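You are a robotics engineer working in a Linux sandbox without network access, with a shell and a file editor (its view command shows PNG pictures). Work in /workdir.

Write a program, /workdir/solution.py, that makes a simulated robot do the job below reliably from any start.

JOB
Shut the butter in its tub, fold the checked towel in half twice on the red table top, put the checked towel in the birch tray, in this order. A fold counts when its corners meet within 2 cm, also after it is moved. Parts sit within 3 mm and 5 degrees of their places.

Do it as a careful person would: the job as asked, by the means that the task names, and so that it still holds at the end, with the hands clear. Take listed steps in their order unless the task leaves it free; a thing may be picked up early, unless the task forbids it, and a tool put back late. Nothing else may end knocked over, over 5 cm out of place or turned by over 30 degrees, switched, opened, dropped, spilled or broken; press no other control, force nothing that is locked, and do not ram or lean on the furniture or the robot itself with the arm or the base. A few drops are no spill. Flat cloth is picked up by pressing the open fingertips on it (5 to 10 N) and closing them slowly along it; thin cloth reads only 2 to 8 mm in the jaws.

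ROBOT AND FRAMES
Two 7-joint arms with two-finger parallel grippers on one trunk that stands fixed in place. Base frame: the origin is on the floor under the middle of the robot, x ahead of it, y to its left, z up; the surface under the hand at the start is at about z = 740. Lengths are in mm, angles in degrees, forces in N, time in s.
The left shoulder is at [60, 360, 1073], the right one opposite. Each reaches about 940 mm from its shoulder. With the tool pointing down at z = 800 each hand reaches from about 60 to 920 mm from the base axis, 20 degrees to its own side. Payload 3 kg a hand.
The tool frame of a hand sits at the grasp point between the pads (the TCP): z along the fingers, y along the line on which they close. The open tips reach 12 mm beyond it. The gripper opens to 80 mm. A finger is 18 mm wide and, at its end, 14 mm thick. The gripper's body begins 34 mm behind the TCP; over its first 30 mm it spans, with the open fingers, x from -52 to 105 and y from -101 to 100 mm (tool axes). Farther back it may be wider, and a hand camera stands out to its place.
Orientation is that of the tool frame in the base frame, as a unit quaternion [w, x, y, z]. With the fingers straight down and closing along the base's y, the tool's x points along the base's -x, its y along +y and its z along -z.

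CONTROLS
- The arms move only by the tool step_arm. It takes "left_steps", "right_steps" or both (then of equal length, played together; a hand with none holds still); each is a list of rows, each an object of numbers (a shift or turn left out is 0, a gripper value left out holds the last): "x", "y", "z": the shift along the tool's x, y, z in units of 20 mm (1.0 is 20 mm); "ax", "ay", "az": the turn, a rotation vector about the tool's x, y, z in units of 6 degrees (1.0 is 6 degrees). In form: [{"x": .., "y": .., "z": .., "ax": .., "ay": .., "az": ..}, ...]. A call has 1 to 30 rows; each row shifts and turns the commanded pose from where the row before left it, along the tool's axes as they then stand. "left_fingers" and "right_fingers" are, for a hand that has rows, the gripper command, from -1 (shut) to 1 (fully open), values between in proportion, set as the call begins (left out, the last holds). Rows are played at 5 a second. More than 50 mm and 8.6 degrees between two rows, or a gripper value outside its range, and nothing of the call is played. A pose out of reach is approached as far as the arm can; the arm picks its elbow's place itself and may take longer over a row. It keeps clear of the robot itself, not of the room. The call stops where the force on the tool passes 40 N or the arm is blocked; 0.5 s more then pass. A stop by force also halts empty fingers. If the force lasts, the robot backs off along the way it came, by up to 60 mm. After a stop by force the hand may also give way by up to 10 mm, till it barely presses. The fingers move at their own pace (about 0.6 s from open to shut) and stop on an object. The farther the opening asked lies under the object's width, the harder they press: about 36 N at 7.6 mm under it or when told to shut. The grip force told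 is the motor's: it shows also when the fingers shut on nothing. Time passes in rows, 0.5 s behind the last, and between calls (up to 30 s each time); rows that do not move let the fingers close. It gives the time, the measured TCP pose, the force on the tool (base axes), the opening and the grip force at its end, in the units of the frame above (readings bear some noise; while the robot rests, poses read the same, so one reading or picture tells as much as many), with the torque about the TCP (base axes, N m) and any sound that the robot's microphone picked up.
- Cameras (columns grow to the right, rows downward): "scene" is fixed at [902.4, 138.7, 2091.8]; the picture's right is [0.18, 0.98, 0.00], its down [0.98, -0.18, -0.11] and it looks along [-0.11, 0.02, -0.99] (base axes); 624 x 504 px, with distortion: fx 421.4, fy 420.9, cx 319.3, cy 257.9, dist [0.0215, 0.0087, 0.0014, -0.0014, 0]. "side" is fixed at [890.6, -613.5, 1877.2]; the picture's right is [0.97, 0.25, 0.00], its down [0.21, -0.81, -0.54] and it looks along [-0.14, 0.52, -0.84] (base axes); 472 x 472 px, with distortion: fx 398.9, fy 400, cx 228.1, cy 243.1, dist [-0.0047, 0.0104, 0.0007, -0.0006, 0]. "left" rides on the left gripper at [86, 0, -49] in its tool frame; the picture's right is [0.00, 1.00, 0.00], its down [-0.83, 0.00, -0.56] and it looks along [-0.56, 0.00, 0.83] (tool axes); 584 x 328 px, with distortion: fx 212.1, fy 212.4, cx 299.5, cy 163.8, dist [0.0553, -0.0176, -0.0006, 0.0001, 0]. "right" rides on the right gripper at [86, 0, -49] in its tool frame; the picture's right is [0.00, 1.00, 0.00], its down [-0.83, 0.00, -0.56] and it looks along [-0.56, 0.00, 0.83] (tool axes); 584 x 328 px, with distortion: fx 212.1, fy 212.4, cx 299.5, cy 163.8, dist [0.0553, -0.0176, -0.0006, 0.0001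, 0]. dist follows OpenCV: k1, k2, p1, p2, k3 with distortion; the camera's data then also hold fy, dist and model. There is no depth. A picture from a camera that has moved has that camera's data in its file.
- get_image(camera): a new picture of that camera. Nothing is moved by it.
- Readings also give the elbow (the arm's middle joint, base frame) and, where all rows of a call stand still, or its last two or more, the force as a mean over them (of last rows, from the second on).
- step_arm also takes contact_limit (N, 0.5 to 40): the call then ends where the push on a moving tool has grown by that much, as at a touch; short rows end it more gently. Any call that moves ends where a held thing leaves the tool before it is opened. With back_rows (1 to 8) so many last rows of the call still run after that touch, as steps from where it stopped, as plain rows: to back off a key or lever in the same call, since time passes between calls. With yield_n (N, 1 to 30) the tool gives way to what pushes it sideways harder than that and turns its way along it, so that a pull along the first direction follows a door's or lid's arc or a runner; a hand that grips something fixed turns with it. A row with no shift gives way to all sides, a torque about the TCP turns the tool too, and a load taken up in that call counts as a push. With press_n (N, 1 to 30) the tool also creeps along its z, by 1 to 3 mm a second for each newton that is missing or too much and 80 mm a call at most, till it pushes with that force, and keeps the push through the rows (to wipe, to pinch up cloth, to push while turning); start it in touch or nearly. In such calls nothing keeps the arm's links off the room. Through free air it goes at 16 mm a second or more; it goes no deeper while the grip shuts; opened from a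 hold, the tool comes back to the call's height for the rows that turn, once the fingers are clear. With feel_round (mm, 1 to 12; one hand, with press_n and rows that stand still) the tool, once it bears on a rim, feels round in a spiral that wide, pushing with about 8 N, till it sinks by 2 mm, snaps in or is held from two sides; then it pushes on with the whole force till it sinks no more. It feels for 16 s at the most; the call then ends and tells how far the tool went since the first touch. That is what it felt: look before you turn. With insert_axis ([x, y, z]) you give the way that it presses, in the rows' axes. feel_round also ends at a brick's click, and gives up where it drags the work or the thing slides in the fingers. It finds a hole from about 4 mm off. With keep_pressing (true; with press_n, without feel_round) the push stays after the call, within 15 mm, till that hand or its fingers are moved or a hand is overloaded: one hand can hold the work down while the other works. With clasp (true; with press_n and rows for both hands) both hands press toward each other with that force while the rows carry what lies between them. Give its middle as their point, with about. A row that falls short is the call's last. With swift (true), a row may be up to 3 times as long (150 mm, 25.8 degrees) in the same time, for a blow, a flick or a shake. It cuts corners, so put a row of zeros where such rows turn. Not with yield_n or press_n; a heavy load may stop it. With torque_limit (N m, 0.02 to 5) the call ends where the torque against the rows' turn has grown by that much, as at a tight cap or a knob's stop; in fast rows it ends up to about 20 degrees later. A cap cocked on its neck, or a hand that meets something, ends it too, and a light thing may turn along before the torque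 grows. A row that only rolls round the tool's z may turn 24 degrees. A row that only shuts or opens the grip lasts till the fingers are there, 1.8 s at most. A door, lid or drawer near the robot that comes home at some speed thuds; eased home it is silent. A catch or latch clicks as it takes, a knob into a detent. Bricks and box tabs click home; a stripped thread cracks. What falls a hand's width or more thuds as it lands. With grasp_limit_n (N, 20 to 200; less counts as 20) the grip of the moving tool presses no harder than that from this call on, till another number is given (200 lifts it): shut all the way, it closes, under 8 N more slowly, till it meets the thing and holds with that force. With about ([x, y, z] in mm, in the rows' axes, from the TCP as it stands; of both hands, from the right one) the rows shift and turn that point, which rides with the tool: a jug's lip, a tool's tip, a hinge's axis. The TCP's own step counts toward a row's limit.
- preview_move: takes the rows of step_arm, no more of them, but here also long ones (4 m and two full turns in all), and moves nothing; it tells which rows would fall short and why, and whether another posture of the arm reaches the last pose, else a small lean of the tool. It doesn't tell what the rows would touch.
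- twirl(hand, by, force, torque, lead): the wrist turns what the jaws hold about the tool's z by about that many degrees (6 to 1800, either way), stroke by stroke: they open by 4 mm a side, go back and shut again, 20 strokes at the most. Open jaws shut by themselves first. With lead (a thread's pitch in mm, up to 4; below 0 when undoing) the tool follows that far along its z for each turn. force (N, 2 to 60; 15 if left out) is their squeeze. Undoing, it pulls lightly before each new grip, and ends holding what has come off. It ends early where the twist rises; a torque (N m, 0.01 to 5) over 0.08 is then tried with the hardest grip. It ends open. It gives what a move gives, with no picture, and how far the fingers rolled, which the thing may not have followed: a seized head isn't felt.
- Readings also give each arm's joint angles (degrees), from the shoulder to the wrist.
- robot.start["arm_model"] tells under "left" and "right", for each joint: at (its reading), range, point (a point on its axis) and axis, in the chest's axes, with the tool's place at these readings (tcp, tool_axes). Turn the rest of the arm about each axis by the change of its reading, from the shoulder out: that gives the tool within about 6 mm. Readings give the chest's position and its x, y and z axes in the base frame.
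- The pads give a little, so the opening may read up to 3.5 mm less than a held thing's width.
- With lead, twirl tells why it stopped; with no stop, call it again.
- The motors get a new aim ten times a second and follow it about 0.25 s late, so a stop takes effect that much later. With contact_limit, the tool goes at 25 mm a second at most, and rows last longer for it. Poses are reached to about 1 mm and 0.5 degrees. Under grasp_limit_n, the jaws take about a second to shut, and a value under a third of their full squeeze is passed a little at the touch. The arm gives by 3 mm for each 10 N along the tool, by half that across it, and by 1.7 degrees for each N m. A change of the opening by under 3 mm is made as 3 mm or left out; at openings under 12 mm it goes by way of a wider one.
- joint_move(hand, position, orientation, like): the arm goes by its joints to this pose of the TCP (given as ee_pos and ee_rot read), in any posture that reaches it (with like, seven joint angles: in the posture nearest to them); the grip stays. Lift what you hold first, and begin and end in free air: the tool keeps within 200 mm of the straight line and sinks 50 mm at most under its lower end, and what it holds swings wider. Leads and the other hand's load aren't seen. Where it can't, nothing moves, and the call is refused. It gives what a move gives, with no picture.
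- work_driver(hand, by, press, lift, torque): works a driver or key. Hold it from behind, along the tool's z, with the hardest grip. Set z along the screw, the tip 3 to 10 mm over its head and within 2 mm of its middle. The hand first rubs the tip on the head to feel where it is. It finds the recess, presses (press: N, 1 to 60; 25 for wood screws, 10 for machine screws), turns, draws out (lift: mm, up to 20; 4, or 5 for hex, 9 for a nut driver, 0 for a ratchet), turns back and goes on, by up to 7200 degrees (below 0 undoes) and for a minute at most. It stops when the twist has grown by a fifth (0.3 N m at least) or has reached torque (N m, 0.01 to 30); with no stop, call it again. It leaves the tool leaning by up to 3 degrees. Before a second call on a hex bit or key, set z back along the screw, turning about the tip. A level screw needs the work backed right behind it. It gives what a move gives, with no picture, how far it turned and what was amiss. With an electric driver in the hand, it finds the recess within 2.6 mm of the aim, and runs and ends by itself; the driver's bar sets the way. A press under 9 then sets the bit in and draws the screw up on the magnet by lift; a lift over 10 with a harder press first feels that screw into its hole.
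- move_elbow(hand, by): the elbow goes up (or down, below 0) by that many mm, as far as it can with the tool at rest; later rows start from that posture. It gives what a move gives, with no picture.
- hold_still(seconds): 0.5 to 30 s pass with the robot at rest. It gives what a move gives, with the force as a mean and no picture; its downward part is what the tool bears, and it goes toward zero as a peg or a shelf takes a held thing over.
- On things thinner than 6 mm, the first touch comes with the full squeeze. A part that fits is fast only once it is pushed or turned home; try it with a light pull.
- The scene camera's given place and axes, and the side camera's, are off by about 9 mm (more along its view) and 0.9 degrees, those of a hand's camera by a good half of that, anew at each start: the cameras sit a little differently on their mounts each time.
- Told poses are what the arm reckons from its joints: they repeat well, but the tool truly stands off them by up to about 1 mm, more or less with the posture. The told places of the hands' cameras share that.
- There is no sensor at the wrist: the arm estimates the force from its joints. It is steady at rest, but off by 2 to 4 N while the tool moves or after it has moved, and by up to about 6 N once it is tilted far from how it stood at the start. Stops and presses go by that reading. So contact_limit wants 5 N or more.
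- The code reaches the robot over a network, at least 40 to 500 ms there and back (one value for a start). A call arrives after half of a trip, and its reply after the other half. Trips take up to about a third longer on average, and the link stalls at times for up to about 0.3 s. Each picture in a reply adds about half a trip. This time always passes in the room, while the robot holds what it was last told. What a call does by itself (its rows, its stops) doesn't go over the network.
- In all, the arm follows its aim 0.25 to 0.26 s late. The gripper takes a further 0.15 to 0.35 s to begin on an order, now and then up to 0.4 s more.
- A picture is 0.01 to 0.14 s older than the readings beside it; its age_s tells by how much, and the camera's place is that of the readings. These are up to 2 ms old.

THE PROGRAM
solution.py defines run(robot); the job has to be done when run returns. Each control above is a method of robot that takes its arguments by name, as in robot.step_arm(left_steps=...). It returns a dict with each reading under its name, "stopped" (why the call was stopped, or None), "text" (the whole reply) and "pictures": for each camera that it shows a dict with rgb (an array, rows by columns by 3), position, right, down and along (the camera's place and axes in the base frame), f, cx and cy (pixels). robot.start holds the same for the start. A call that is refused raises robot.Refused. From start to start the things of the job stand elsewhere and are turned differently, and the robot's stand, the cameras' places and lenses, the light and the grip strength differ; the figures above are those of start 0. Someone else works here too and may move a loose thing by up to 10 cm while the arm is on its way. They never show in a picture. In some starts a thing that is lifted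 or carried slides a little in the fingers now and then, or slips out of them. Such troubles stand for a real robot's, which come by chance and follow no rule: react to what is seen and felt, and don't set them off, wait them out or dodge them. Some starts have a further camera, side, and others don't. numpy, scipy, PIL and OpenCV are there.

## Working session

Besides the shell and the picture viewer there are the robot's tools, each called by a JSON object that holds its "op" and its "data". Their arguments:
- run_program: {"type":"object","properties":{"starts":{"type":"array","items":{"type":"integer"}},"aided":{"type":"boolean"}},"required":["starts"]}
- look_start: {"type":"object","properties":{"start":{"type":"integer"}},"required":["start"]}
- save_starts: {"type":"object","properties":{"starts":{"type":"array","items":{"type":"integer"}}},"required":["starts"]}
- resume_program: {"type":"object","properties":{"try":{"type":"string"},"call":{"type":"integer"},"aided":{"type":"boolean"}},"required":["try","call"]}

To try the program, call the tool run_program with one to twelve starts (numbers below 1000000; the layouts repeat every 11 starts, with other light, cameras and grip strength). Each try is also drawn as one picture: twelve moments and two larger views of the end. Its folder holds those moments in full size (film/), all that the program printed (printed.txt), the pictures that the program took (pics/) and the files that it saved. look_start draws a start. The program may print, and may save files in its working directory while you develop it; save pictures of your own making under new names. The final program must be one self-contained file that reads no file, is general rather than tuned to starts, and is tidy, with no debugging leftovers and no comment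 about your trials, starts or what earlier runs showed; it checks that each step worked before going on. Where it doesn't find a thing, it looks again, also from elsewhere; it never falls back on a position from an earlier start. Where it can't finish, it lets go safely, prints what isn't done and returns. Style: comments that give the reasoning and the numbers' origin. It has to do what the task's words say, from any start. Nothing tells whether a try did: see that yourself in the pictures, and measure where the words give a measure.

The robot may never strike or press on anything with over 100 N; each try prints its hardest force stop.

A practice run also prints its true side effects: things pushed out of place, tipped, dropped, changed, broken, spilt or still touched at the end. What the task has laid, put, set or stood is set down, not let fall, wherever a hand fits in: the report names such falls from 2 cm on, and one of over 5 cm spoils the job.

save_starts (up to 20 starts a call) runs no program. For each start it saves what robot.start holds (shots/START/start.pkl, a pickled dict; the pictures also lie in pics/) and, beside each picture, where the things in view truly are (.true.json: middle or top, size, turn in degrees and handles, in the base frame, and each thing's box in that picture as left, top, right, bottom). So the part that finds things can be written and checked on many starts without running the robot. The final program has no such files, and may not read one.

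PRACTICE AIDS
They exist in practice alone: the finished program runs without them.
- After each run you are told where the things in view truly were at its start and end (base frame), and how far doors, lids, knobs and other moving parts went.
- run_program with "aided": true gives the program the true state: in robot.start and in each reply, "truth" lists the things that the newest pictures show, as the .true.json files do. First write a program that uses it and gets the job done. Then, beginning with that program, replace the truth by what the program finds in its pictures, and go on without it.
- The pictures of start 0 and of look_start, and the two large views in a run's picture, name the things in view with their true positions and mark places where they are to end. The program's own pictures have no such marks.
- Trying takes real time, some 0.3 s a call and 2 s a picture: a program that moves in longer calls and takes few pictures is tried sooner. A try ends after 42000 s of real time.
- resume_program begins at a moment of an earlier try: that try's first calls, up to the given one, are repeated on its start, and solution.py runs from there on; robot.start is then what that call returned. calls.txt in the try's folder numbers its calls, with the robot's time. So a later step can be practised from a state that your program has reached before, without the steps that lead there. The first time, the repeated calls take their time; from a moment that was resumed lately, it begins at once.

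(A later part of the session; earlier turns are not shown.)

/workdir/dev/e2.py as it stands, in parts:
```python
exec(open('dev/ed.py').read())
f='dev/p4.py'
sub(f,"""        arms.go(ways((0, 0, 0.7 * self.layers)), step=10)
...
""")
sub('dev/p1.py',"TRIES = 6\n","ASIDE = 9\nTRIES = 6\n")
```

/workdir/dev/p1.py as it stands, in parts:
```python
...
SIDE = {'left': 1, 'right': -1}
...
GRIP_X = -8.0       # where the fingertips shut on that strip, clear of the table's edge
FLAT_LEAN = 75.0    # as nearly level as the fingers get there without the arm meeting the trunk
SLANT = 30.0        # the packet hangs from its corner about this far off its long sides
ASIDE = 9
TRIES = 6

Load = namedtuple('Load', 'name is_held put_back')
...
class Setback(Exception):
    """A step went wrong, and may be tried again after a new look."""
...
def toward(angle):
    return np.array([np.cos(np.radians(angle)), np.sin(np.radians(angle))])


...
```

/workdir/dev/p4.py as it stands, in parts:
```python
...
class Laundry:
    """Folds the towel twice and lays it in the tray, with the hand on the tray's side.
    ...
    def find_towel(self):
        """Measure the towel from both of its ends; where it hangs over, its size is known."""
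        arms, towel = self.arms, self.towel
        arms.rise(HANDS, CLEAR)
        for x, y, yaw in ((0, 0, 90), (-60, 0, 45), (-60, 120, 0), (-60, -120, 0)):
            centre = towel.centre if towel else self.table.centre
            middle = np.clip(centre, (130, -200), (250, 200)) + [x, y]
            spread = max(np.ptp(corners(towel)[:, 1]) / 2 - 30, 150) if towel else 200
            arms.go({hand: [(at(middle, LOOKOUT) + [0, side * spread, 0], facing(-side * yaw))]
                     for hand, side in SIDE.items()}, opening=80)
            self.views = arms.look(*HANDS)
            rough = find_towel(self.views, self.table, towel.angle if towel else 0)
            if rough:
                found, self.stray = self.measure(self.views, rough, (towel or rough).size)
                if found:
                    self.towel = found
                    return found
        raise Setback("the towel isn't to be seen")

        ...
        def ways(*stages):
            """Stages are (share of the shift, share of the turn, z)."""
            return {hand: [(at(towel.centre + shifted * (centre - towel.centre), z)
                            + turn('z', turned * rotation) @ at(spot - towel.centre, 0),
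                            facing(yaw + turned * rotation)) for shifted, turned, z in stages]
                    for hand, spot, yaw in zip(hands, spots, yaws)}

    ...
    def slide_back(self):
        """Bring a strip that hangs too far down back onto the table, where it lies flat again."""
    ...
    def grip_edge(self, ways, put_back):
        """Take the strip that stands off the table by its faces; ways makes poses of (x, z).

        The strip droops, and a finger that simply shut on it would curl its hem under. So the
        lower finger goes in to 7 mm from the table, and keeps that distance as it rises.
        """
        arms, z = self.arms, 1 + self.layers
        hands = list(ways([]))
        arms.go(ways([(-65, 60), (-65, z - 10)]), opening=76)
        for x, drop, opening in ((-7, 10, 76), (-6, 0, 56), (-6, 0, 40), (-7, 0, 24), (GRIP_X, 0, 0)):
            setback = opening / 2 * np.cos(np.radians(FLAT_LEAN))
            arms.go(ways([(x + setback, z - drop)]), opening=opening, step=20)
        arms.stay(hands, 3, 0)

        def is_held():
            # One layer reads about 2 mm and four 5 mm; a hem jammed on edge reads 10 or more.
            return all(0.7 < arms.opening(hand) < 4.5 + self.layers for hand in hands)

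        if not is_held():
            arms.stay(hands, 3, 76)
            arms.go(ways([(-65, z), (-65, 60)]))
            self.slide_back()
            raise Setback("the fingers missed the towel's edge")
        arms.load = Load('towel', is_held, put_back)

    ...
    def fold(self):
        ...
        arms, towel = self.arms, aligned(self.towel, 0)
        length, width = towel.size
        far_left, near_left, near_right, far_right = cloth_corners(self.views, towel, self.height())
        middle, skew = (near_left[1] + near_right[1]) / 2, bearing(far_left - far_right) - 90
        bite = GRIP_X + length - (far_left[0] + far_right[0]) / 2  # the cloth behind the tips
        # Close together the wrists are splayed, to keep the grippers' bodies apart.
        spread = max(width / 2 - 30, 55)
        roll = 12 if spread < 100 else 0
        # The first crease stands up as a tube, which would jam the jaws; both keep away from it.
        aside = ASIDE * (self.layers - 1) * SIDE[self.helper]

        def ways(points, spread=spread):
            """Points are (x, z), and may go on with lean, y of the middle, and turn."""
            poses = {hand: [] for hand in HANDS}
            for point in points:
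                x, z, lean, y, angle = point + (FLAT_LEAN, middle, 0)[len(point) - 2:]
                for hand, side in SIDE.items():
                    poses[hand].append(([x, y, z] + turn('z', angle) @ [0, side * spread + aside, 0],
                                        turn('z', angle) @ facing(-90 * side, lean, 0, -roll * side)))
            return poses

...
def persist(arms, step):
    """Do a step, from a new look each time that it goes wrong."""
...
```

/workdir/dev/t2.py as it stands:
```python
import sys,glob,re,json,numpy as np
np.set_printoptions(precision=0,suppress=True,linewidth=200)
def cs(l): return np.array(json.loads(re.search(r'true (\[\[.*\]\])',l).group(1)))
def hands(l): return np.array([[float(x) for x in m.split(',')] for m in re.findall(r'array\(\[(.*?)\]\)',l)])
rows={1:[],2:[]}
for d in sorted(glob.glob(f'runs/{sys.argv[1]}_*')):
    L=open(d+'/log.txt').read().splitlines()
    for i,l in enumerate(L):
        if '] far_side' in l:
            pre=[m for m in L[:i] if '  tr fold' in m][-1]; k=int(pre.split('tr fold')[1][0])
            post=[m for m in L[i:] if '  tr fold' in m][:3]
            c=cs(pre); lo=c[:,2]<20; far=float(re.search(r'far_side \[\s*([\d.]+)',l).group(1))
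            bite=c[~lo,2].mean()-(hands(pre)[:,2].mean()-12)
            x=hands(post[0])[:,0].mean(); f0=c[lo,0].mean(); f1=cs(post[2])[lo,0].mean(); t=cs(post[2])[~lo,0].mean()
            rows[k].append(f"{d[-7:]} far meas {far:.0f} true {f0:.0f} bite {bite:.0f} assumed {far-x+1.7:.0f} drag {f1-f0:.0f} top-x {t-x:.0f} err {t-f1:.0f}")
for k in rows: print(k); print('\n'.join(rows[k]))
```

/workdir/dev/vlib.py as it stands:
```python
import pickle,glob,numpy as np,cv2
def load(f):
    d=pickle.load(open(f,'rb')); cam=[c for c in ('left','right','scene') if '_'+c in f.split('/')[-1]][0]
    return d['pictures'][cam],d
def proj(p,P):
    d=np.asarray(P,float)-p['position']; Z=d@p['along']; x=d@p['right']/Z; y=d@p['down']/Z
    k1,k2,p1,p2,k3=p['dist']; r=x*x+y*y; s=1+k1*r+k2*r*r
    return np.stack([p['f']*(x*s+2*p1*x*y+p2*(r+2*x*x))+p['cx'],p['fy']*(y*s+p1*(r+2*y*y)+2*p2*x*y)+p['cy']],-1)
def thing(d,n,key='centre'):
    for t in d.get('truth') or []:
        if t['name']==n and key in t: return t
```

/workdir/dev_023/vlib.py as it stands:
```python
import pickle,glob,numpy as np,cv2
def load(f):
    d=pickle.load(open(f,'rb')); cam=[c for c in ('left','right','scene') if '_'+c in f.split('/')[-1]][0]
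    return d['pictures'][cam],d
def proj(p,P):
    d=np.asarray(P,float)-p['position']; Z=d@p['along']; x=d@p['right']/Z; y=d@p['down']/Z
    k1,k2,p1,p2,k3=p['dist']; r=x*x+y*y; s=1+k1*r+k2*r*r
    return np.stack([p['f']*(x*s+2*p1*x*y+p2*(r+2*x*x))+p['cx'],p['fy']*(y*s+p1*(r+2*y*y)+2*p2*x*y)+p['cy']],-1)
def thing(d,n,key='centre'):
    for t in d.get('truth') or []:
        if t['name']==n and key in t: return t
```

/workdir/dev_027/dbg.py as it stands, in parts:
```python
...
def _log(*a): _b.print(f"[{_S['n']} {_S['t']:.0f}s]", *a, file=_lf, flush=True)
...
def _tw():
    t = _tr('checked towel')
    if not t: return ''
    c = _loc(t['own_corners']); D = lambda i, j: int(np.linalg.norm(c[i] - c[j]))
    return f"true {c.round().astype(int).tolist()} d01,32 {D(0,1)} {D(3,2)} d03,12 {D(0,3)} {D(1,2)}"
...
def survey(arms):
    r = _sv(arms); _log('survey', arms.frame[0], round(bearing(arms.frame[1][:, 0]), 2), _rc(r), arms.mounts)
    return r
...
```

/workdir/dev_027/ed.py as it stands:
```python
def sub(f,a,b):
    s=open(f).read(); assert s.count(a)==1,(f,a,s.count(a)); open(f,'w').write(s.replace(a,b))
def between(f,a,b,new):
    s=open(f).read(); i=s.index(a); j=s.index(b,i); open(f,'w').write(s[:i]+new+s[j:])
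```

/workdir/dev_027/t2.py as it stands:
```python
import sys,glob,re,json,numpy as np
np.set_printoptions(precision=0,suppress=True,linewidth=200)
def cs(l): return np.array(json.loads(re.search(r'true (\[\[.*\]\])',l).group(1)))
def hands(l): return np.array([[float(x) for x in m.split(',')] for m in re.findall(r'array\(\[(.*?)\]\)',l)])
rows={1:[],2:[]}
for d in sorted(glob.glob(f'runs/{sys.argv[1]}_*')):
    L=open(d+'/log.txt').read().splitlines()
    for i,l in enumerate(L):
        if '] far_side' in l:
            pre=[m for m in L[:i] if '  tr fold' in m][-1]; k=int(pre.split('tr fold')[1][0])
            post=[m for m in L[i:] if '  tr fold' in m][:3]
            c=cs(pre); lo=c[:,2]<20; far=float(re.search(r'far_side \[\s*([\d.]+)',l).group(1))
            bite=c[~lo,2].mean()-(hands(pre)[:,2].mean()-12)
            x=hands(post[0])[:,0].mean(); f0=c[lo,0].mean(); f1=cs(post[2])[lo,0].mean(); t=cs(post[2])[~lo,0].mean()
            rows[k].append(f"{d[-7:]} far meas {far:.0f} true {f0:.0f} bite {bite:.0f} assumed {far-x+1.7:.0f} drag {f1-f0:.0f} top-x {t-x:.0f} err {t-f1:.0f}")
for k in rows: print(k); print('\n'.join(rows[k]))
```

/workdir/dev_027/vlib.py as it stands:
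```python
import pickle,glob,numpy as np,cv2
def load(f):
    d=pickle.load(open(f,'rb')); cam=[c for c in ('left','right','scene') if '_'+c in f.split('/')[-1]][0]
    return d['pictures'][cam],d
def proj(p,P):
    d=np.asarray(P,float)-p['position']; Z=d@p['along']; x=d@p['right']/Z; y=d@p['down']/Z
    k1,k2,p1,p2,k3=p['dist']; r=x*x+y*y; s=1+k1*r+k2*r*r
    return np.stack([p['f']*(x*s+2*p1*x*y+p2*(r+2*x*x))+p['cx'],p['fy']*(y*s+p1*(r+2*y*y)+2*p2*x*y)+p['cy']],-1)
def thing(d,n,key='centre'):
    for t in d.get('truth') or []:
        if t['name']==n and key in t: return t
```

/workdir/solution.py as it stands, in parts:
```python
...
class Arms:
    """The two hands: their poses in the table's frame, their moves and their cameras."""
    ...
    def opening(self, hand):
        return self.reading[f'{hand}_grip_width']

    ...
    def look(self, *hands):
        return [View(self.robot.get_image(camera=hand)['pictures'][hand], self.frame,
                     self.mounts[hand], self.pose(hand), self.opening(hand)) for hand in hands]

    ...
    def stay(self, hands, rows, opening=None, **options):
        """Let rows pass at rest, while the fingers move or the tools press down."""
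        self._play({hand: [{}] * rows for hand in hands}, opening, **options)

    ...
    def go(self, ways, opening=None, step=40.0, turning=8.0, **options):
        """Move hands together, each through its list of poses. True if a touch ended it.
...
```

View /workdir/dev/m.png

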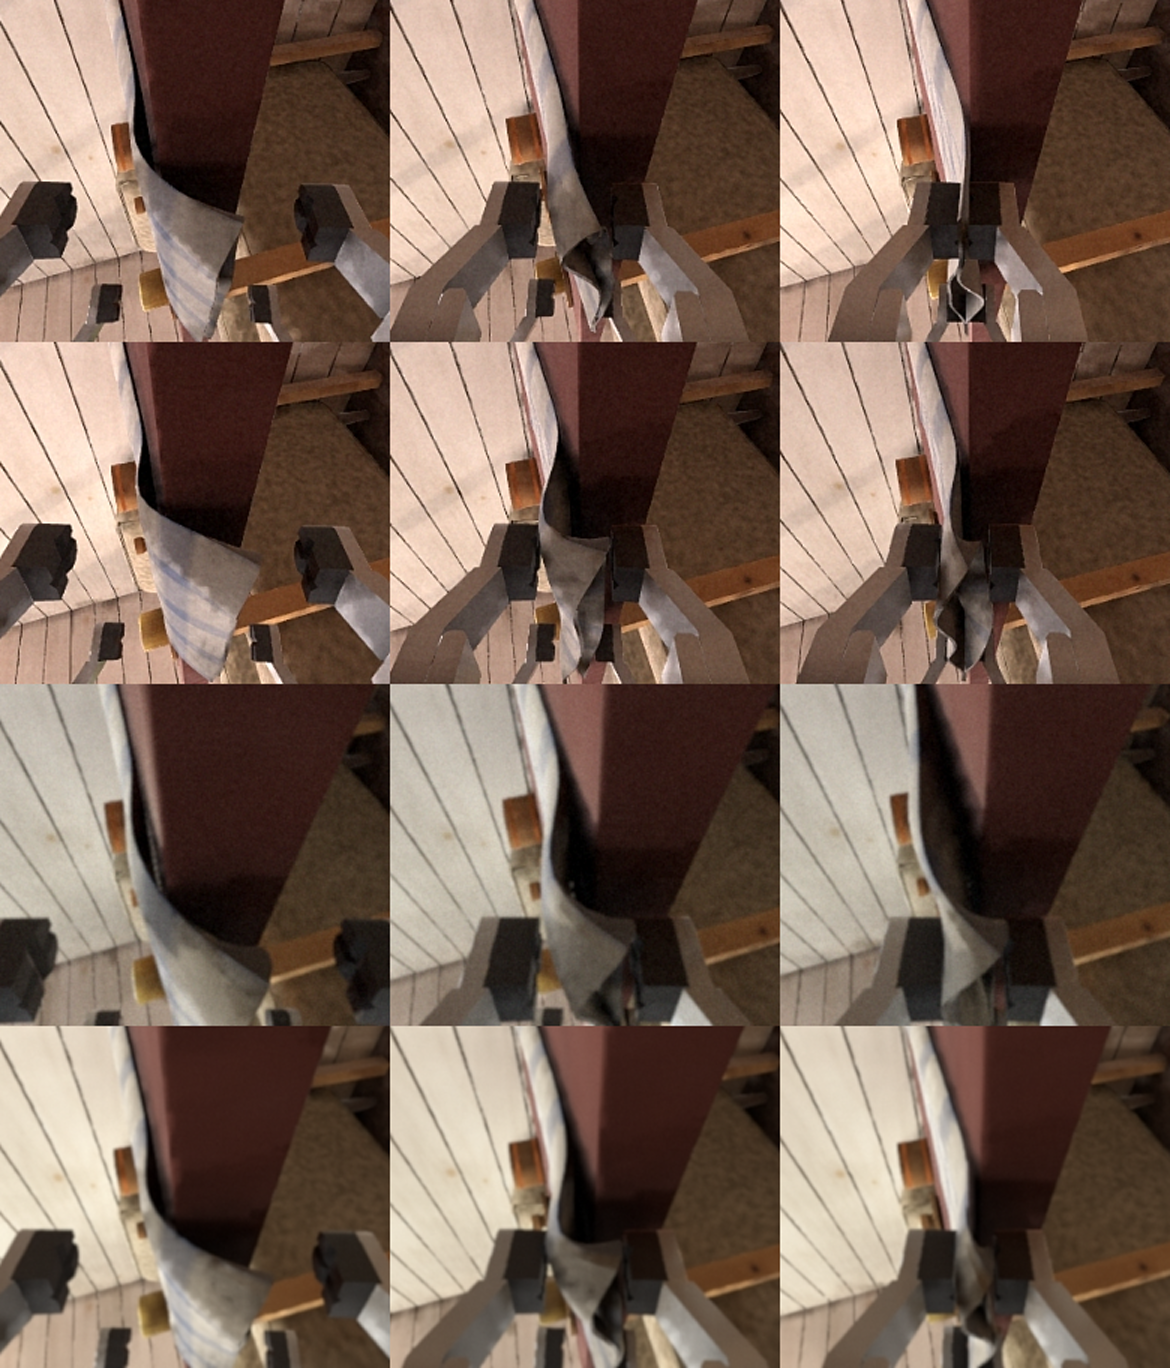

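```bash
cd /workdir; cat > dev/e3.py <<'E'
exec(open('dev/ed.py').read())
f='dev/p4.py'
sub(f,"""        # The first crease stands up as a tube, which would jam the jaws; both keep away from it.
        aside = ASIDE * (self.layers - 1) * SIDE[self.helper]
""","")
sub(f,"[0, side * spread + aside, 0],\n","[0, side * spread, 0],\n")
sub('dev/p1.py',"ASIDE = 9\n","")
between(f,"        The strip droops, and a finger","        arms.stay(hands, 3, 0)\n",'''        The strip droops, most steeply at a crease, and a finger that simply shut on it would
        stand it on edge between the jaws. So the lower finger goes in under the hem, sweeps it
        outward on the arc in which it hangs, and comes back in only when it lies level.
        """
        arms, z = self.arms, 1 + self.layers
        hands = list(ways([]))

        def lower_finger(opening, *points):
            centre = opening / 2 * toward(FLAT_LEAN)
            arms.go(ways([tuple(point + centre) for point in points]), opening, step=10)

        arms.go(ways([(-65, 60), (-65, -10)]), opening=62)
        lower_finger(62, (-7, -40), (-6, -30), (-12, -17), (-18, -3))
        lower_finger(40, (-14, -2))
        lower_finger(20, (-10, -2))
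        lower_finger(0, (GRIP_X, z))
''')
E
python3 dev/e3.py; cat > dev/x_jam.py <<'E'

# ---- experiment: repeat the second fold's grip
_cnt = dict(n=0)
_ge0 = Laundry.grip_edge
def _ge(self, ways, put_back):
    global OVERHANG
    arms = self.arms
    if self.layers != 2: return _ge0(self, ways, put_back)
    z = 1 + self.layers; hands = list(ways([]))
    def lower_finger(opening, *points):
        centre = opening / 2 * toward(FLAT_LEAN)
        arms.go(ways([tuple(point + centre) for point in points]), opening, step=10)
    arms.go(ways([(-65, 60), (-65, -10)]), opening=62)
    arms.look('right'); before = _tw()
    lower_finger(62, (-7, -40), (-6, -30), (-12, -17), (-18, -3))
    arms.look('right')
    lower_finger(40, (-14, -2))
    lower_finger(20, (-10, -2))
    lower_finger(0, (GRIP_X, z))
    arms.stay(hands, 3, 0)
    arms.look('right')
    _log('GRIP over', OVERHANG, [arms.opening(h) for h in hands], _tw(), 'before', before)
    _cnt['n'] += 1
    held = lambda: all(0.7 < arms.opening(h) < 6.5 for h in hands)
    if _cnt['n'] < 4 or not held():
        OVERHANG = 35 if _cnt['n'] < 3 else 27
        arms.stay(hands, 3, 76)
        arms.go(ways([(-65, z), (-65, 60)]))
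        self.slide_back()
        raise Setback('again')
    arms.load = Load('towel', held, put_back)
Laundry.grip_edge = _ge
def print(*a): _log('PRINT', *a)
def _run(robot):
    arms = Arms(robot)
    table = persist(arms, lambda: survey(arms))
    L = Laundry(arms, table)
    try:
        persist(arms, L.fold_once); _log('Done: fold the towel once')
        persist(arms, L.fold_again); _log('Done: fold it again')
    except Failed as f: _log('FAILED', f)
E
cat dev/p[1-4].py dev/dbg.py dev/x_jam.py > solution.py; python3 -c "import ast;ast.parse(open('solution.py').read())"
```

```text
(no output)
```

{"op": "run_program", "data": {"starts": [21,22,30,49,52,53,56,58], "aided": true}}

```text
start 21: the program ran to its end; ended at 332 s after 238 calls; force stops 0; side effects: none; picture: runs/029_start21/film.png
truly, at the start (base frame, mm): butter tub middle [851.0, 370.0, 770.0], turned -109.0 degrees; fluted butter pat middle [590.0, 354.0, 766.0], turned -101.0 degrees; butter tub lid middle [724.0, 372.0, 759.0], turned -87.0 degrees; checked towel middle [780.0, -5.0, 742.0], its own corners [[631.0, -233.0, 741.0], [929.0, -232.0, 741.0], [933.0, 224.0, 741.0], [625.0, 224.0, 741.0]], 98% lying open; red table top top [820.0, -55.0, 740.0], turned -90.0 degrees; birch tray top [769.0, -416.0, 745.0], turned -88.0 degrees; round butter board middle [590.0, 354.0, 744.0], turned -101.0 degrees; birch tray middle [769.0, -416.0, 754.0], turned -88.0 degrees
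truly, at the end (base frame, mm): butter tub middle [851.0, 370.0, 770.0], turned -109.0 degrees; fluted butter pat middle [590.0, 354.0, 766.0], turned -101.0 degrees; butter tub lid middle [724.0, 372.0, 759.0], turned -87.0 degrees; checked towel middle [670.0, 13.0, 743.0], its own corners [[780.0, 90.0, 742.0], [776.0, 93.0, 741.0], [777.0, 82.0, 746.0], [777.0, 87.0, 744.0]], 25% lying open; red table top top [820.0, -55.0, 740.0], turned -90.0 degrees; birch tray top [769.0, -416.0, 745.0], turned -88.0 degrees; round butter board middle [590.0, 354.0, 744.0], turned -101.0 degrees; birch tray middle [769.0, -416.0, 754.0], turned -88.0 degrees

start 22: the program ran to its end; ended at 316 s after 227 calls; force stops 0; side effects: none; picture: runs/029_start22/film.png
truly, at the start (base frame, mm): butter tub middle [840.0, 356.0, 770.0], turned -112.0 degrees; fluted butter pat middle [579.0, 287.0, 766.0], turned -77.0 degrees; butter tub lid middle [704.0, 378.0, 759.0], turned -96.0 degrees; checked towel middle [780.0, -5.0, 742.0], its own corners [[631.0, -233.0, 741.0], [929.0, -232.0, 741.0], [933.0, 224.0, 741.0], [625.0, 224.0, 741.0]], 98% lying open; red table top top [820.0, -55.0, 740.0], turned -90.0 degrees; birch tray top [799.0, -399.0, 745.0], turned -93.0 degrees; birch tray middle [799.0, -399.0, 754.0], turned -93.0 degrees
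truly, at the end (base frame, mm): butter tub middle [840.0, 356.0, 770.0], turned -112.0 degrees; fluted butter pat middle [579.0, 287.0, 766.0], turned -77.0 degrees; butter tub lid middle [704.0, 378.0, 759.0], turned -96.0 degrees; checked towel middle [680.0, 19.0, 743.0], its own corners [[788.0, 97.0, 743.0], [788.0, 97.0, 741.0], [785.0, 91.0, 746.0], [787.0, 93.0, 744.0]], 27% lying open; red table top top [820.0, -55.0, 740.0], turned -90.0 degrees; birch tray top [799.0, -399.0, 745.0], turned -93.0 degrees; round butter board middle [579.0, 287.0, 744.0], turned -77.0 degrees; birch tray middle [799.0, -399.0, 754.0], turned -93.0 degrees

start 30: the program ran to its end; ended at 328 s after 227 calls; force stops 0; side effects: none; picture: runs/029_start30/film.png
truly, at the start (base frame, mm): butter tub middle [862.0, 368.0, 770.0], turned -68.0 degrees; fluted butter pat middle [590.0, 306.0, 766.0], turned -119.0 degrees; butter tub lid middle [729.0, 362.0, 759.0], turned -79.0 degrees; checked towel middle [780.0, -5.0, 742.0], its own corners [[631.0, -233.0, 741.0], [929.0, -232.0, 741.0], [933.0, 224.0, 741.0], [625.0, 224.0, 741.0]], 98% lying open; red table top top [820.0, -55.0, 740.0], turned -90.0 degrees; birch tray top [692.0, -371.0, 745.0], turned -87.0 degrees; round butter board middle [590.0, 306.0, 744.0], turned -119.0 degrees; birch tray middle [692.0, -371.0, 754.0], turned -87.0 degrees
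truly, at the end (base frame, mm): butter tub middle [862.0, 368.0, 770.0], turned -68.0 degrees; fluted butter pat middle [590.0, 306.0, 766.0], turned -119.0 degrees; butter tub lid middle [729.0, 362.0, 759.0], turned -79.0 degrees; checked towel middle [674.0, 21.0, 743.0], its own corners [[786.0, 94.0, 743.0], [784.0, 94.0, 741.0], [785.0, 85.0, 746.0], [787.0, 87.0, 744.0]], 26% lying open; red table top top [820.0, -55.0, 740.0], turned -90.0 degrees; birch tray top [692.0, -371.0, 745.0], turned -87.0 degrees; round butter board middle [590.0, 306.0, 744.0], turned -119.0 degrees; birch tray middle [692.0, -371.0, 754.0], turned -87.0 degrees

start 49: the program ran to its end; ended at 349 s after 238 calls; force stops 0; side effects: none; picture: runs/029_start49/film.png
truly, at the start (base frame, mm): butter tub middle [843.0, 362.0, 770.0], turned -118.0 degrees; fluted butter pat middle [591.0, 373.0, 766.0], turned -88.0 degrees; butter tub lid middle [710.0, 330.0, 759.0], turned -90.0 degrees; checked towel middle [780.0, -5.0, 742.0], its own corners [[631.0, -233.0, 741.0], [929.0, -232.0, 741.0], [933.0, 224.0, 741.0], [625.0, 224.0, 741.0]], 98% lying open; red table top top [820.0, -55.0, 740.0], turned -90.0 degrees; birch tray top [699.0, -407.0, 745.0], turned -93.0 degrees
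truly, at the end (base frame, mm): butter tub middle [843.0, 362.0, 770.0], turned -118.0 degrees; fluted butter pat middle [591.0, 373.0, 766.0], turned -88.0 degrees; butter tub lid middle [710.0, 330.0, 759.0], turned -90.0 degrees; checked towel middle [670.0, 20.0, 743.0], its own corners [[783.0, 89.0, 742.0], [782.0, 90.0, 741.0], [783.0, 83.0, 746.0], [784.0, 87.0, 744.0]], 26% lying open; red table top top [820.0, -55.0, 740.0], turned -90.0 degrees; birch tray top [699.0, -407.0, 745.0], turned -93.0 degrees; round butter board middle [591.0, 373.0, 744.0], turned -88.0 degrees; birch tray middle [699.0, -407.0, 754.0], turned -93.0 degrees

start 52: the program ran to its end; ended at 328 s after 238 calls; force stops 0; side effects: none; picture: runs/029_start52/film.png
truly, at the start (base frame, mm): butter tub middle [862.0, 368.0, 770.0], turned -68.0 degrees; fluted butter pat middle [590.0, 306.0, 766.0], turned -119.0 degrees; butter tub lid middle [729.0, 362.0, 759.0], turned -79.0 degrees; checked towel middle [780.0, -5.0, 742.0], its own corners [[631.0, -233.0, 741.0], [929.0, -232.0, 741.0], [933.0, 224.0, 741.0], [625.0, 224.0, 741.0]], 98% lying open; red table top top [820.0, -55.0, 740.0], turned -90.0 degrees; birch tray top [692.0, -371.0, 745.0], turned -87.0 degrees; round butter board middle [590.0, 306.0, 744.0], turned -119.0 degrees; birch tray middle [692.0, -371.0, 754.0], turned -87.0 degrees
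truly, at the end (base frame, mm): butter tub middle [862.0, 368.0, 770.0], turned -68.0 degrees; fluted butter pat middle [590.0, 306.0, 766.0], turned -119.0 degrees; butter tub lid middle [729.0, 362.0, 759.0], turned -79.0 degrees; checked towel middle [668.0, 15.0, 744.0], its own corners [[775.0, 95.0, 743.0], [773.0, 98.0, 741.0], [769.0, 97.0, 745.0], [770.0, 95.0, 744.0]], 27% lying open; red table top top [820.0, -55.0, 740.0], turned -90.0 degrees; birch tray top [692.0, -371.0, 745.0], turned -87.0 degrees; round butter board middle [590.0, 306.0, 744.0], turned -119.0 degrees; birch tray middle [692.0, -371.0, 754.0], turned -87.0 degrees

start 53: the program ran to its end; ended at 419 s after 249 calls; force stops 0; side effects: none; picture: runs/029_start53/film.png
truly, at the start (base frame, mm): butter tub middle [830.0, 351.0, 770.0], turned -97.0 degrees; fluted butter pat middle [599.0, 314.0, 766.0], turned -98.0 degrees; butter tub lid middle [710.0, 330.0, 759.0], turned -90.0 degrees; checked towel middle [780.0, -5.0, 742.0], its own corners [[631.0, -233.0, 741.0], [929.0, -232.0, 741.0], [933.0, 224.0, 741.0], [625.0, 224.0, 741.0]], 98% lying open; red table top top [820.0, -55.0, 740.0], turned -90.0 degrees; birch tray top [769.0, -420.0, 745.0], turned -89.0 degrees; round butter board middle [599.0, 314.0, 744.0], turned -98.0 degrees
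truly, at the end (base frame, mm): butter tub middle [830.0, 351.0, 770.0], turned -97.0 degrees; fluted butter pat middle [599.0, 314.0, 766.0], turned -98.0 degrees; butter tub lid middle [710.0, 330.0, 759.0], turned -90.0 degrees; checked towel middle [675.0, 8.0, 743.0], its own corners [[783.0, 92.0, 743.0], [781.0, 90.0, 741.0], [777.0, 87.0, 746.0], [777.0, 86.0, 744.0]], 26% lying open; red table top top [820.0, -55.0, 740.0], turned -90.0 degrees; birch tray top [769.0, -420.0, 745.0], turned -89.0 degrees; round butter board middle [599.0, 314.0, 744.0], turned -98.0 degrees; birch tray middle [769.0, -420.0, 754.0], turned -89.0 degrees

start 56: the program ran to its end; ended at 365 s after 249 calls; force stops 0; side effects: none; picture: runs/029_start56/film.png
truly, at the start (base frame, mm): butter tub middle [860.0, 335.0, 770.0], turned -53.0 degrees; fluted butter pat middle [580.0, 341.0, 766.0], turned -80.0 degrees; butter tub lid middle [719.0, 302.0, 759.0], turned -82.0 degrees; checked towel middle [780.0, -5.0, 742.0], its own corners [[631.0, -233.0, 741.0], [929.0, -232.0, 741.0], [933.0, 224.0, 741.0], [625.0, 224.0, 741.0]], 98% lying open; red table top top [820.0, -55.0, 740.0], turned -90.0 degrees; birch tray top [810.0, -401.0, 745.0], turned -84.0 degrees; round butter board middle [580.0, 341.0, 744.0], turned -80.0 degrees; birch tray middle [810.0, -401.0, 754.0], turned -84.0 degrees
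truly, at the end (base frame, mm): butter tub middle [860.0, 335.0, 770.0], turned -53.0 degrees; fluted butter pat middle [580.0, 341.0, 766.0], turned -80.0 degrees; butter tub lid middle [719.0, 302.0, 759.0], turned -82.0 degrees; checked towel middle [673.0, 26.0, 743.0], its own corners [[784.0, 101.0, 743.0], [782.0, 101.0, 741.0], [777.0, 103.0, 745.0], [779.0, 102.0, 744.0]], 26% lying open; red table top top [820.0, -55.0, 740.0], turned -90.0 degrees; birch tray top [810.0, -401.0, 745.0], turned -84.0 degrees; round butter board middle [580.0, 341.0, 744.0], turned -80.0 degrees; birch tray middle [810.0, -401.0, 754.0], turned -84.0 degrees

start 58: the program ran to its end; ended at 435 s after 238 calls; force stops 0; side effects: none; picture: runs/029_start58/film.png
truly, at the start (base frame, mm): butter tub middle [850.0, 339.0, 770.0], turned -54.0 degrees; fluted butter pat middle [592.0, 304.0, 766.0], turned -72.0 degrees; butter tub lid middle [711.0, 342.0, 759.0], turned -90.0 degrees; checked towel middle [780.0, -5.0, 742.0], its own corners [[631.0, -233.0, 741.0], [929.0, -232.0, 741.0], [933.0, 224.0, 741.0], [625.0, 224.0, 741.0]], 98% lying open; red table top top [820.0, -55.0, 740.0], turned -90.0 degrees; birch tray top [765.0, -398.0, 745.0], turned -99.0 degrees; round butter board middle [592.0, 304.0, 744.0], turned -72.0 degrees; birch tray middle [765.0, -398.0, 754.0], turned -99.0 degrees
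truly, at the end (base frame, mm): butter tub middle [850.0, 339.0, 770.0], turned -54.0 degrees; fluted butter pat middle [592.0, 304.0, 766.0], turned -72.0 degrees; butter tub lid middle [711.0, 342.0, 759.0], turned -90.0 degrees; checked towel middle [668.0, 15.0, 743.0], its own corners [[781.0, 85.0, 742.0], [779.0, 89.0, 741.0], [776.0, 86.0, 745.0], [776.0, 91.0, 743.0]], 26% lying open; red table top top [820.0, -55.0, 740.0], turned -90.0 degrees; birch tray top [765.0, -398.0, 745.0], turned -99.0 degrees; round butter board middle [592.0, 304.0, 744.0], turned -72.0 degrees; birch tray middle [765.0, -398.0, 754.0], turned -99.0 degrees
```

```bash
cd /workdir; for d in runs/029_*; do echo -n "${d#runs/029_}: "; grep GRIP $d/log.txt | sed -E 's/ before.*//; s/^\[([0-9]+) .*over ([0-9.]+) (\[[^]]*\]) true.*\[(-?[0-9]+), (-?[0-9]+), -?[0-9]+\]\] d01.*/#\1 o\2 \3 c\4,\5;/' | tr '\n' ' '; echo; done; python3 dev/t2.py 029; grep -h "STOP\|FAILED" runs/029_*/log.txt | grep -v "^\[8 " | cut -c1-200
```

```text
start21: #89 o30.0 [2.8, 2.8] c-26,77; #139 o35 [2.8, 2.8] c-34,72; #189 o35 [2.8, 2.8] c-35,74; #228 o27 [2.8, 2.4] c-24,73; 
start22: #89 o30.0 [2.8, 2.8] c-28,75; #128 o35 [2.8, 2.8] c-31,76; #167 o35 [2.8, 2.8] c-33,72; #217 o27 [2.8, 3.1] c-29,72; 
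start30: #89 o30.0 [3.1, 3.1] c-27,77; #139 o35 [15.6, 3.7] c-34,75; #178 o35 [3.1, 3.7] c-32,70; #217 o27 [3.1, 2.0] c-29,67; 
start49: #89 o30.0 [2.9, 2.8] c-30,74; #139 o35 [2.8, 4.8] c-39,67; #178 o35 [2.8, 3.9] c-35,71; #228 o27 [2.9, 1.9] c-28,71; 
start52: #89 o30.0 [2.8, 2.8] c-28,72; #139 o35 [2.8, 2.8] c-31,75; #189 o35 [2.8, 2.8] c-32,76; #228 o27 [2.5, 2.5] c-21,74; 
start53: #89 o30.0 [2.8, 2.8] c-32,68; #139 o35 [2.8, 2.8] c-38,64; #189 o35 [2.8, 2.8] c-36,70; #239 o27 [2.8, 2.5] c-25,72; 
start56: #89 o30.0 [2.6, 2.9] c-26,79; #139 o35 [2.9, 2.6] c-35,75; #189 o35 [2.9, 2.6] c-36,76; #239 o27 [2.6, 2.9] c-26,74; 
start58: #89 o30.0 [2.8, 3.1] c-25,79; #139 o35 [2.8, 3.6] c-31,72; #178 o35 [2.8, 3.1] c-29,73; #228 o27 [2.7, 2.0] c-23,76; 
1
start21 far meas 193 true 192 bite 17 assumed 20 drag 6 top-x 24 err 0
start22 far meas 194 true 194 bite 19 assumed 20 drag 7 top-x 25 err 0
start30 far meas 192 true 192 bite 18 assumed 20 drag 1 top-x 19 err -1
start49 far meas 193 true 192 bite 18 assumed 20 drag 0 top-x 19 err 0
start52 far meas 194 true 196 bite 18 assumed 21 drag 1 top-x 18 err -4
start53 far meas 193 true 193 bite 17 assumed 19 drag 0 top-x 19 err 2
start56 far meas 193 true 192 bite 18 assumed 20 drag 1 top-x 19 err 0
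start58 far meas 191 true 192 bite 17 assumed 21 drag 2 top-x 19 err -2
2
start21 far meas 264 true 256 bite 17 assumed 18 drag 12 top-x 20 err -1
start22 far meas 266 true 262 bite 21 assumed 24 drag 16 top-x 32 err -2
start30 far meas 264 true 259 bite 22 assumed 21 drag 16 top-x 30 err 1
start49 far meas 262 true 256 bite 22 assumed 23 drag 16 top-x 33 err 1
start52 far meas 267 true 260 bite 14 assumed 20 drag 4 top-x 12 err -4
start53 far meas 267 true 262 bite 19 assumed 22 drag 10 top-x 21 err -5
start56 far meas 266 true 262 bite 18 assumed 22 drag 12 top-x 21 err -5
start58 far meas 265 true 258 bite 17 assumed 21 drag 12 top-x 20 err -4
```

```bash
cd /workdir; grep -c "" dev/p[1-4].py; grep -n "Done: put the butter" -A52 runs/027_start21/log.txt | cut -c1-170 | sed 's/array//g'; echo; grep -h "Setback\|While" runs/027_start*/printed.txt | cut -c1-90 | sort | uniq -c | sort -rn
```

```text
dev/p1.py:565
dev/p2.py:153
dev/p3.py:346
dev/p4.py:448
15:[78 95s] PRINT Done: put the butter in the tub.
16-[86 104s] inspect lid [214.2 375.    0.6] sc 0.86 tilt 0.4 err [1.3 0.5 1.7] ttilt 0
17-[89 109s] in_hand lid None true (([  1.4, -65.9, -22.9]), 0)
18-[89 109s] PRINT Setback: the lid isn't between the fingers.
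19-[98 120s] inspect lid [216.3 309.6   1. ] sc 0.86 tilt 0.8 err [1.1 0.1 2.1] ttilt 0
20-[101 124s] in_hand lid [ -0.2  -0.3 -21.3] true (([ -1.2,  -0.3, -23.3]), 0)
21-[105 130s] STOP stopped in row 4 (left hand): the held thing left  [('left', [807.6, 348.2, 847.3], [-1.0, 2.4, -0.7])]
22-[105 130s] PRINT Setback: the lid slipped out of the fingers.
23-[115 142s] inspect lid [255.8 322.4   0.3] sc 0.88 tilt 0.0 err [0.7 0.8 1.4] ttilt 0
24-[118 147s] in_hand lid [ -0.3   0.  -21.5] true (([ -0.9,  -1. , -22.4]), 0)
25-[123 154s] tub_below tub [341.1 374.1   0. ] sc 0.47 tilt 0.0 err [0.2 0.2 1.1] ttilt 0
26-[124 154s] in_hand lid [  0.1   0.7 -22.7] true (([ -1.7,   0.3, -22.9]), 1)
27-[126 157s] STOP stopped in row 2 (left hand): the force on the too [('left', [851.6, 370.8, 826.5], [-0.9, 1.1, -1.0])]
28-[127 158s] press 12 [(([342.1, 373.5,  73.3]), 10.1)]
29-[133 164s] inspect lid [341.7 373.9  50.8] sc 0.67 tilt 3.0 err [ 1.7  1.  -0.1] ttilt 0
30-[136 168s] in_hand lid [  0.3  -0.4 -30. ] true (([ -2.3,  -1.2, -22.1]), 0)
31-[137 171s] press 15 [(([343.2, 374.4,  65.6]), 14.0)]
32-[138 172s] press_lid False
33-[138 172s] PRINT Setback: the lid doesn't sit on the tub.
34-[147 182s] inspect lid [342.7 374.   51. ] sc 0.67 tilt 3.0 err [1.8 0.  0.1] ttilt 0
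35-[150 186s] in_hand lid [  1.   -0.  -29.7] true (([ -1.6,  -0.2, -21.1]), 0)
36-[151 189s] press 15 [(([343.4, 374.1,  65.6]), 15.3)]
37-[152 190s] press_lid False
38-[155 194s] in_hand lid [  1.6  -0.1 -30.2] true (([ -1. ,  -0.1, -21. ]), 0)
39-[160 199s] tub_below tub [338.3 374.5   0. ] sc 0.32 tilt 0.0 err [ -2.7  -0.4 -20.9] ttilt 1
40-[162 200s] tub_below tub [334.1 374.7   0. ] sc 0.34 tilt 0.0 err [ -2.8  -0.2 -21.9] ttilt 0
41-[164 202s] tub_below tub [331.  375.5   0. ] sc 0.33 tilt 0.0 err [ -2.9   0.6 -21.9] ttilt 0
42-[166 203s] tub_below tub [326.9 376.7   0. ] sc 0.33 tilt 0.0 err [ -3.   -0.1 -21.9] ttilt 0
43-[166 203s] PRINT Setback: the tub doesn't stay in its place.
44-[180 221s] inspect lid [342.9 375.6  51.9] sc 0.65 tilt 2.3 err [1.  0.6 1. ] ttilt 0
45-[183 226s] in_hand lid [  1.6   0.7 -31.4] true (([ -0.7,  -0. , -21.7]), 0)
46-[184 228s] press 15 [(([344. , 374.8,  65.8]), 14.8)]
47-[185 230s] press_lid True
48-[185 230s] PRINT Done: shut the tub.
49-[188 233s] tray None 
50-[189 233s] tray None 
51-[192 236s] tray [ 257.6 -417.2] 1.4 [305. 235.] err [-3.1 -3.8]
52-[196 240s] measure [270.1  -0.4] 0.2 [306.4 458.2] 3.3
53-[196 240s] find_towel [270.1  -0.4] 0.2 [306.4 458.2] stray 3.3 true [[122, -231, 0], [420, -229, 0], [422, 227, 0], [114, 226, 0]] d01,32 298 308 d03,12 457 456
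54-[196 240s] slide [270.1  -0.4] 0.2 [306.4 458.2] by [-104.9    0. ] -0.2
55-[199 246s] press 9 [(([167.6, 151.3,   0.1]), 10.1), (([ 168. , -153.5,    1.5]), 8.9)]
56-[205 252s] measure [174.3   2.6] 0.7 [319.6 455.2] 2.0
57-[205 252s] find_towel [174.3   2.6] 0.7 [319.6 455.2] stray 2.0 true [[21, -230, 0], [338, -221, 0], [327, 230, 0], [11, 227, 0]] d01,32 317 316 d03,12 457 451
58-[205 252s] slide [174.3   2.6] 0.7 [319.6 455.2] by [-44.5   0. ] -0.7
59-[208 258s] press 9 [(([ 62.8, 153. ,   0.2]), 8.7), (([  67.1, -149.3,    1.4]), 9.1)]
60-[214 264s] measure [130.9   2.9] -0.3 [319.6 455.8] 2.3
61-[214 264s] find_towel [130.9   2.9] -0.3 [319.6 455.8] stray 2.3 true [[-20, -229, -13], [293, -222, 0], [288, 229, 0], [-26, 229, -11]] d01,32 313 314 d03,12 458 451
62-[215 268s]   tr fold1 [(([-61.1, 200.1,  82.6]), 75.6), (([ -62.4, -194.7,   82.8]), 75.9)] true [[-20, -229, -13], [293, -222, 0], [288, 229, 0], [-26, 229,
63-[216 269s]   tr fold1 [(([-75.5, 199.8,  -5.5]), 75.6), (([ -76.4, -196.2,   -5.9]), 75.9)] true [[-20, -229, -13], [293, -222, 0], [288, 229, 0], [-26, 229,
64-[217 271s]   tr fold1 [(([ -4.6, 199. ,  -4.8]), 75.6), (([  -6.5, -195.3,   -4.9]), 75.9)] true [[-20, -229, -13], [293, -222, 0], [288, 229, 0], [-26, 229,
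65-[218 272s]   tr fold1 [(([ -8.1, 199.3,   4.7]), 55.6), (([  -9.2, -195.4,    5.2]), 56.0)] true [[-20, -229, -13], [293, -222, 0], [288, 229, 0], [-26, 229,
66-[219 273s]   tr fold1 [(([-10.4, 199.5,   5.5]), 39.5), (([ -12.1, -195.5,    4.9]), 39.9)] true [[-20, -229, -12], [293, -222, 0], [288, 229, 0], [-27, 229,
67-[220 275s]   tr fold1 [(([-14.8, 199.6,   5.3]), 23.4), (([ -16.1, -195.5,    5.7]), 24.1)] true [[-23, -229, -6], [293, -222, 0], [288, 229, 0], [-29, 229, 

     14 Setback: the right arm can't follow.
     10 Setback: the fingers missed the towel's edge.
      4 Setback: the lid slipped out of the fingers.
      2 While letting go: it found no way there; nothing moved.
      2 Setback: the tub has been moved out of sight or reach.
      2 Setback: the lid isn't between the fingers.
      2 Setback: a move was stopped: stopped in row 3 (right hand): the force on the tool passed i
      1 Setback: the tub doesn't stay in its place.
      1 Setback: the lid doesn't sit on the tub.
      1 Setback: a move was stopped: stopped in row 2 (right hand): the force on the tool passed i
```

```bash
cd /workdir; for f in runs/0{1,2}*/log.txt; do grep -h "press 15" -A1 $f | tr '\n' ' ' | sed -E 's/.*press 15 .*, +([0-9.]+) *\]\).*press_lid (True|False).*/\1:\2 /' ; done | tr ' ' '\n' | grep ":" | sort -n | tr '\n' ' '; echo; grep -n "def press_lid" -A16 dev/p3.py; awk 'length>100{print FILENAME": "FNR": "length}' dev/p[1-4].py
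```

```text
65.8:True 66.9:True 67.:True 67.1:True 67.1:True 67.2:True 67.3:True 67.5:True 67.8:True 67.8:True 68.:True 68.:True 68.1:True 68.1:True 68.1:True 68.1:True 68.2:True 68.2:True 68.3:True 68.3:True 68.3:True 68.4:True 68.7:True 68.8:True 68.9:True 
282:    def press_lid(self, lid):
283-        """Press the lid home on both sides of its knob. True if it then lies at its seat's height.
284-
285-        Caught on the rim with one side it would read 3.5 mm more, with both 7 mm.
286-        """
287-        arms, hand = self.arms, self.hand
288-        arms.settle(hand, arms.reaching(hand, lid.foot + UP * (LID_DISC + 50)), opening=LID_OPENING)
289-        if arms.lower(hand, lid.foot + UP * (LID_DISC + 6), arms.pose(hand)[1]):
290-            return False
291-        if self.in_hand(HELD_LID, LID_DISC + 6) is None:
292-            raise Setback("the lid isn't under the fingers")
293-        arms.stay([hand], 8, press_n=15)
294-        height = arms.tip(hand)[2] - LID_DISC
295-        arms.rise([hand], CLEAR + 40)
296-        return abs(height - LID_SEAT) < 2.2
297-
298-    def is_shut(self, lid):
dev/p1.py: 462: 102
dev/p2.py: 33: 102
dev/p3.py: 151: 101
dev/p3.py: 230: 101
dev/p4.py: 145: 104
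dev/p4.py: 169: 102
dev/p4.py: 194: 108
```

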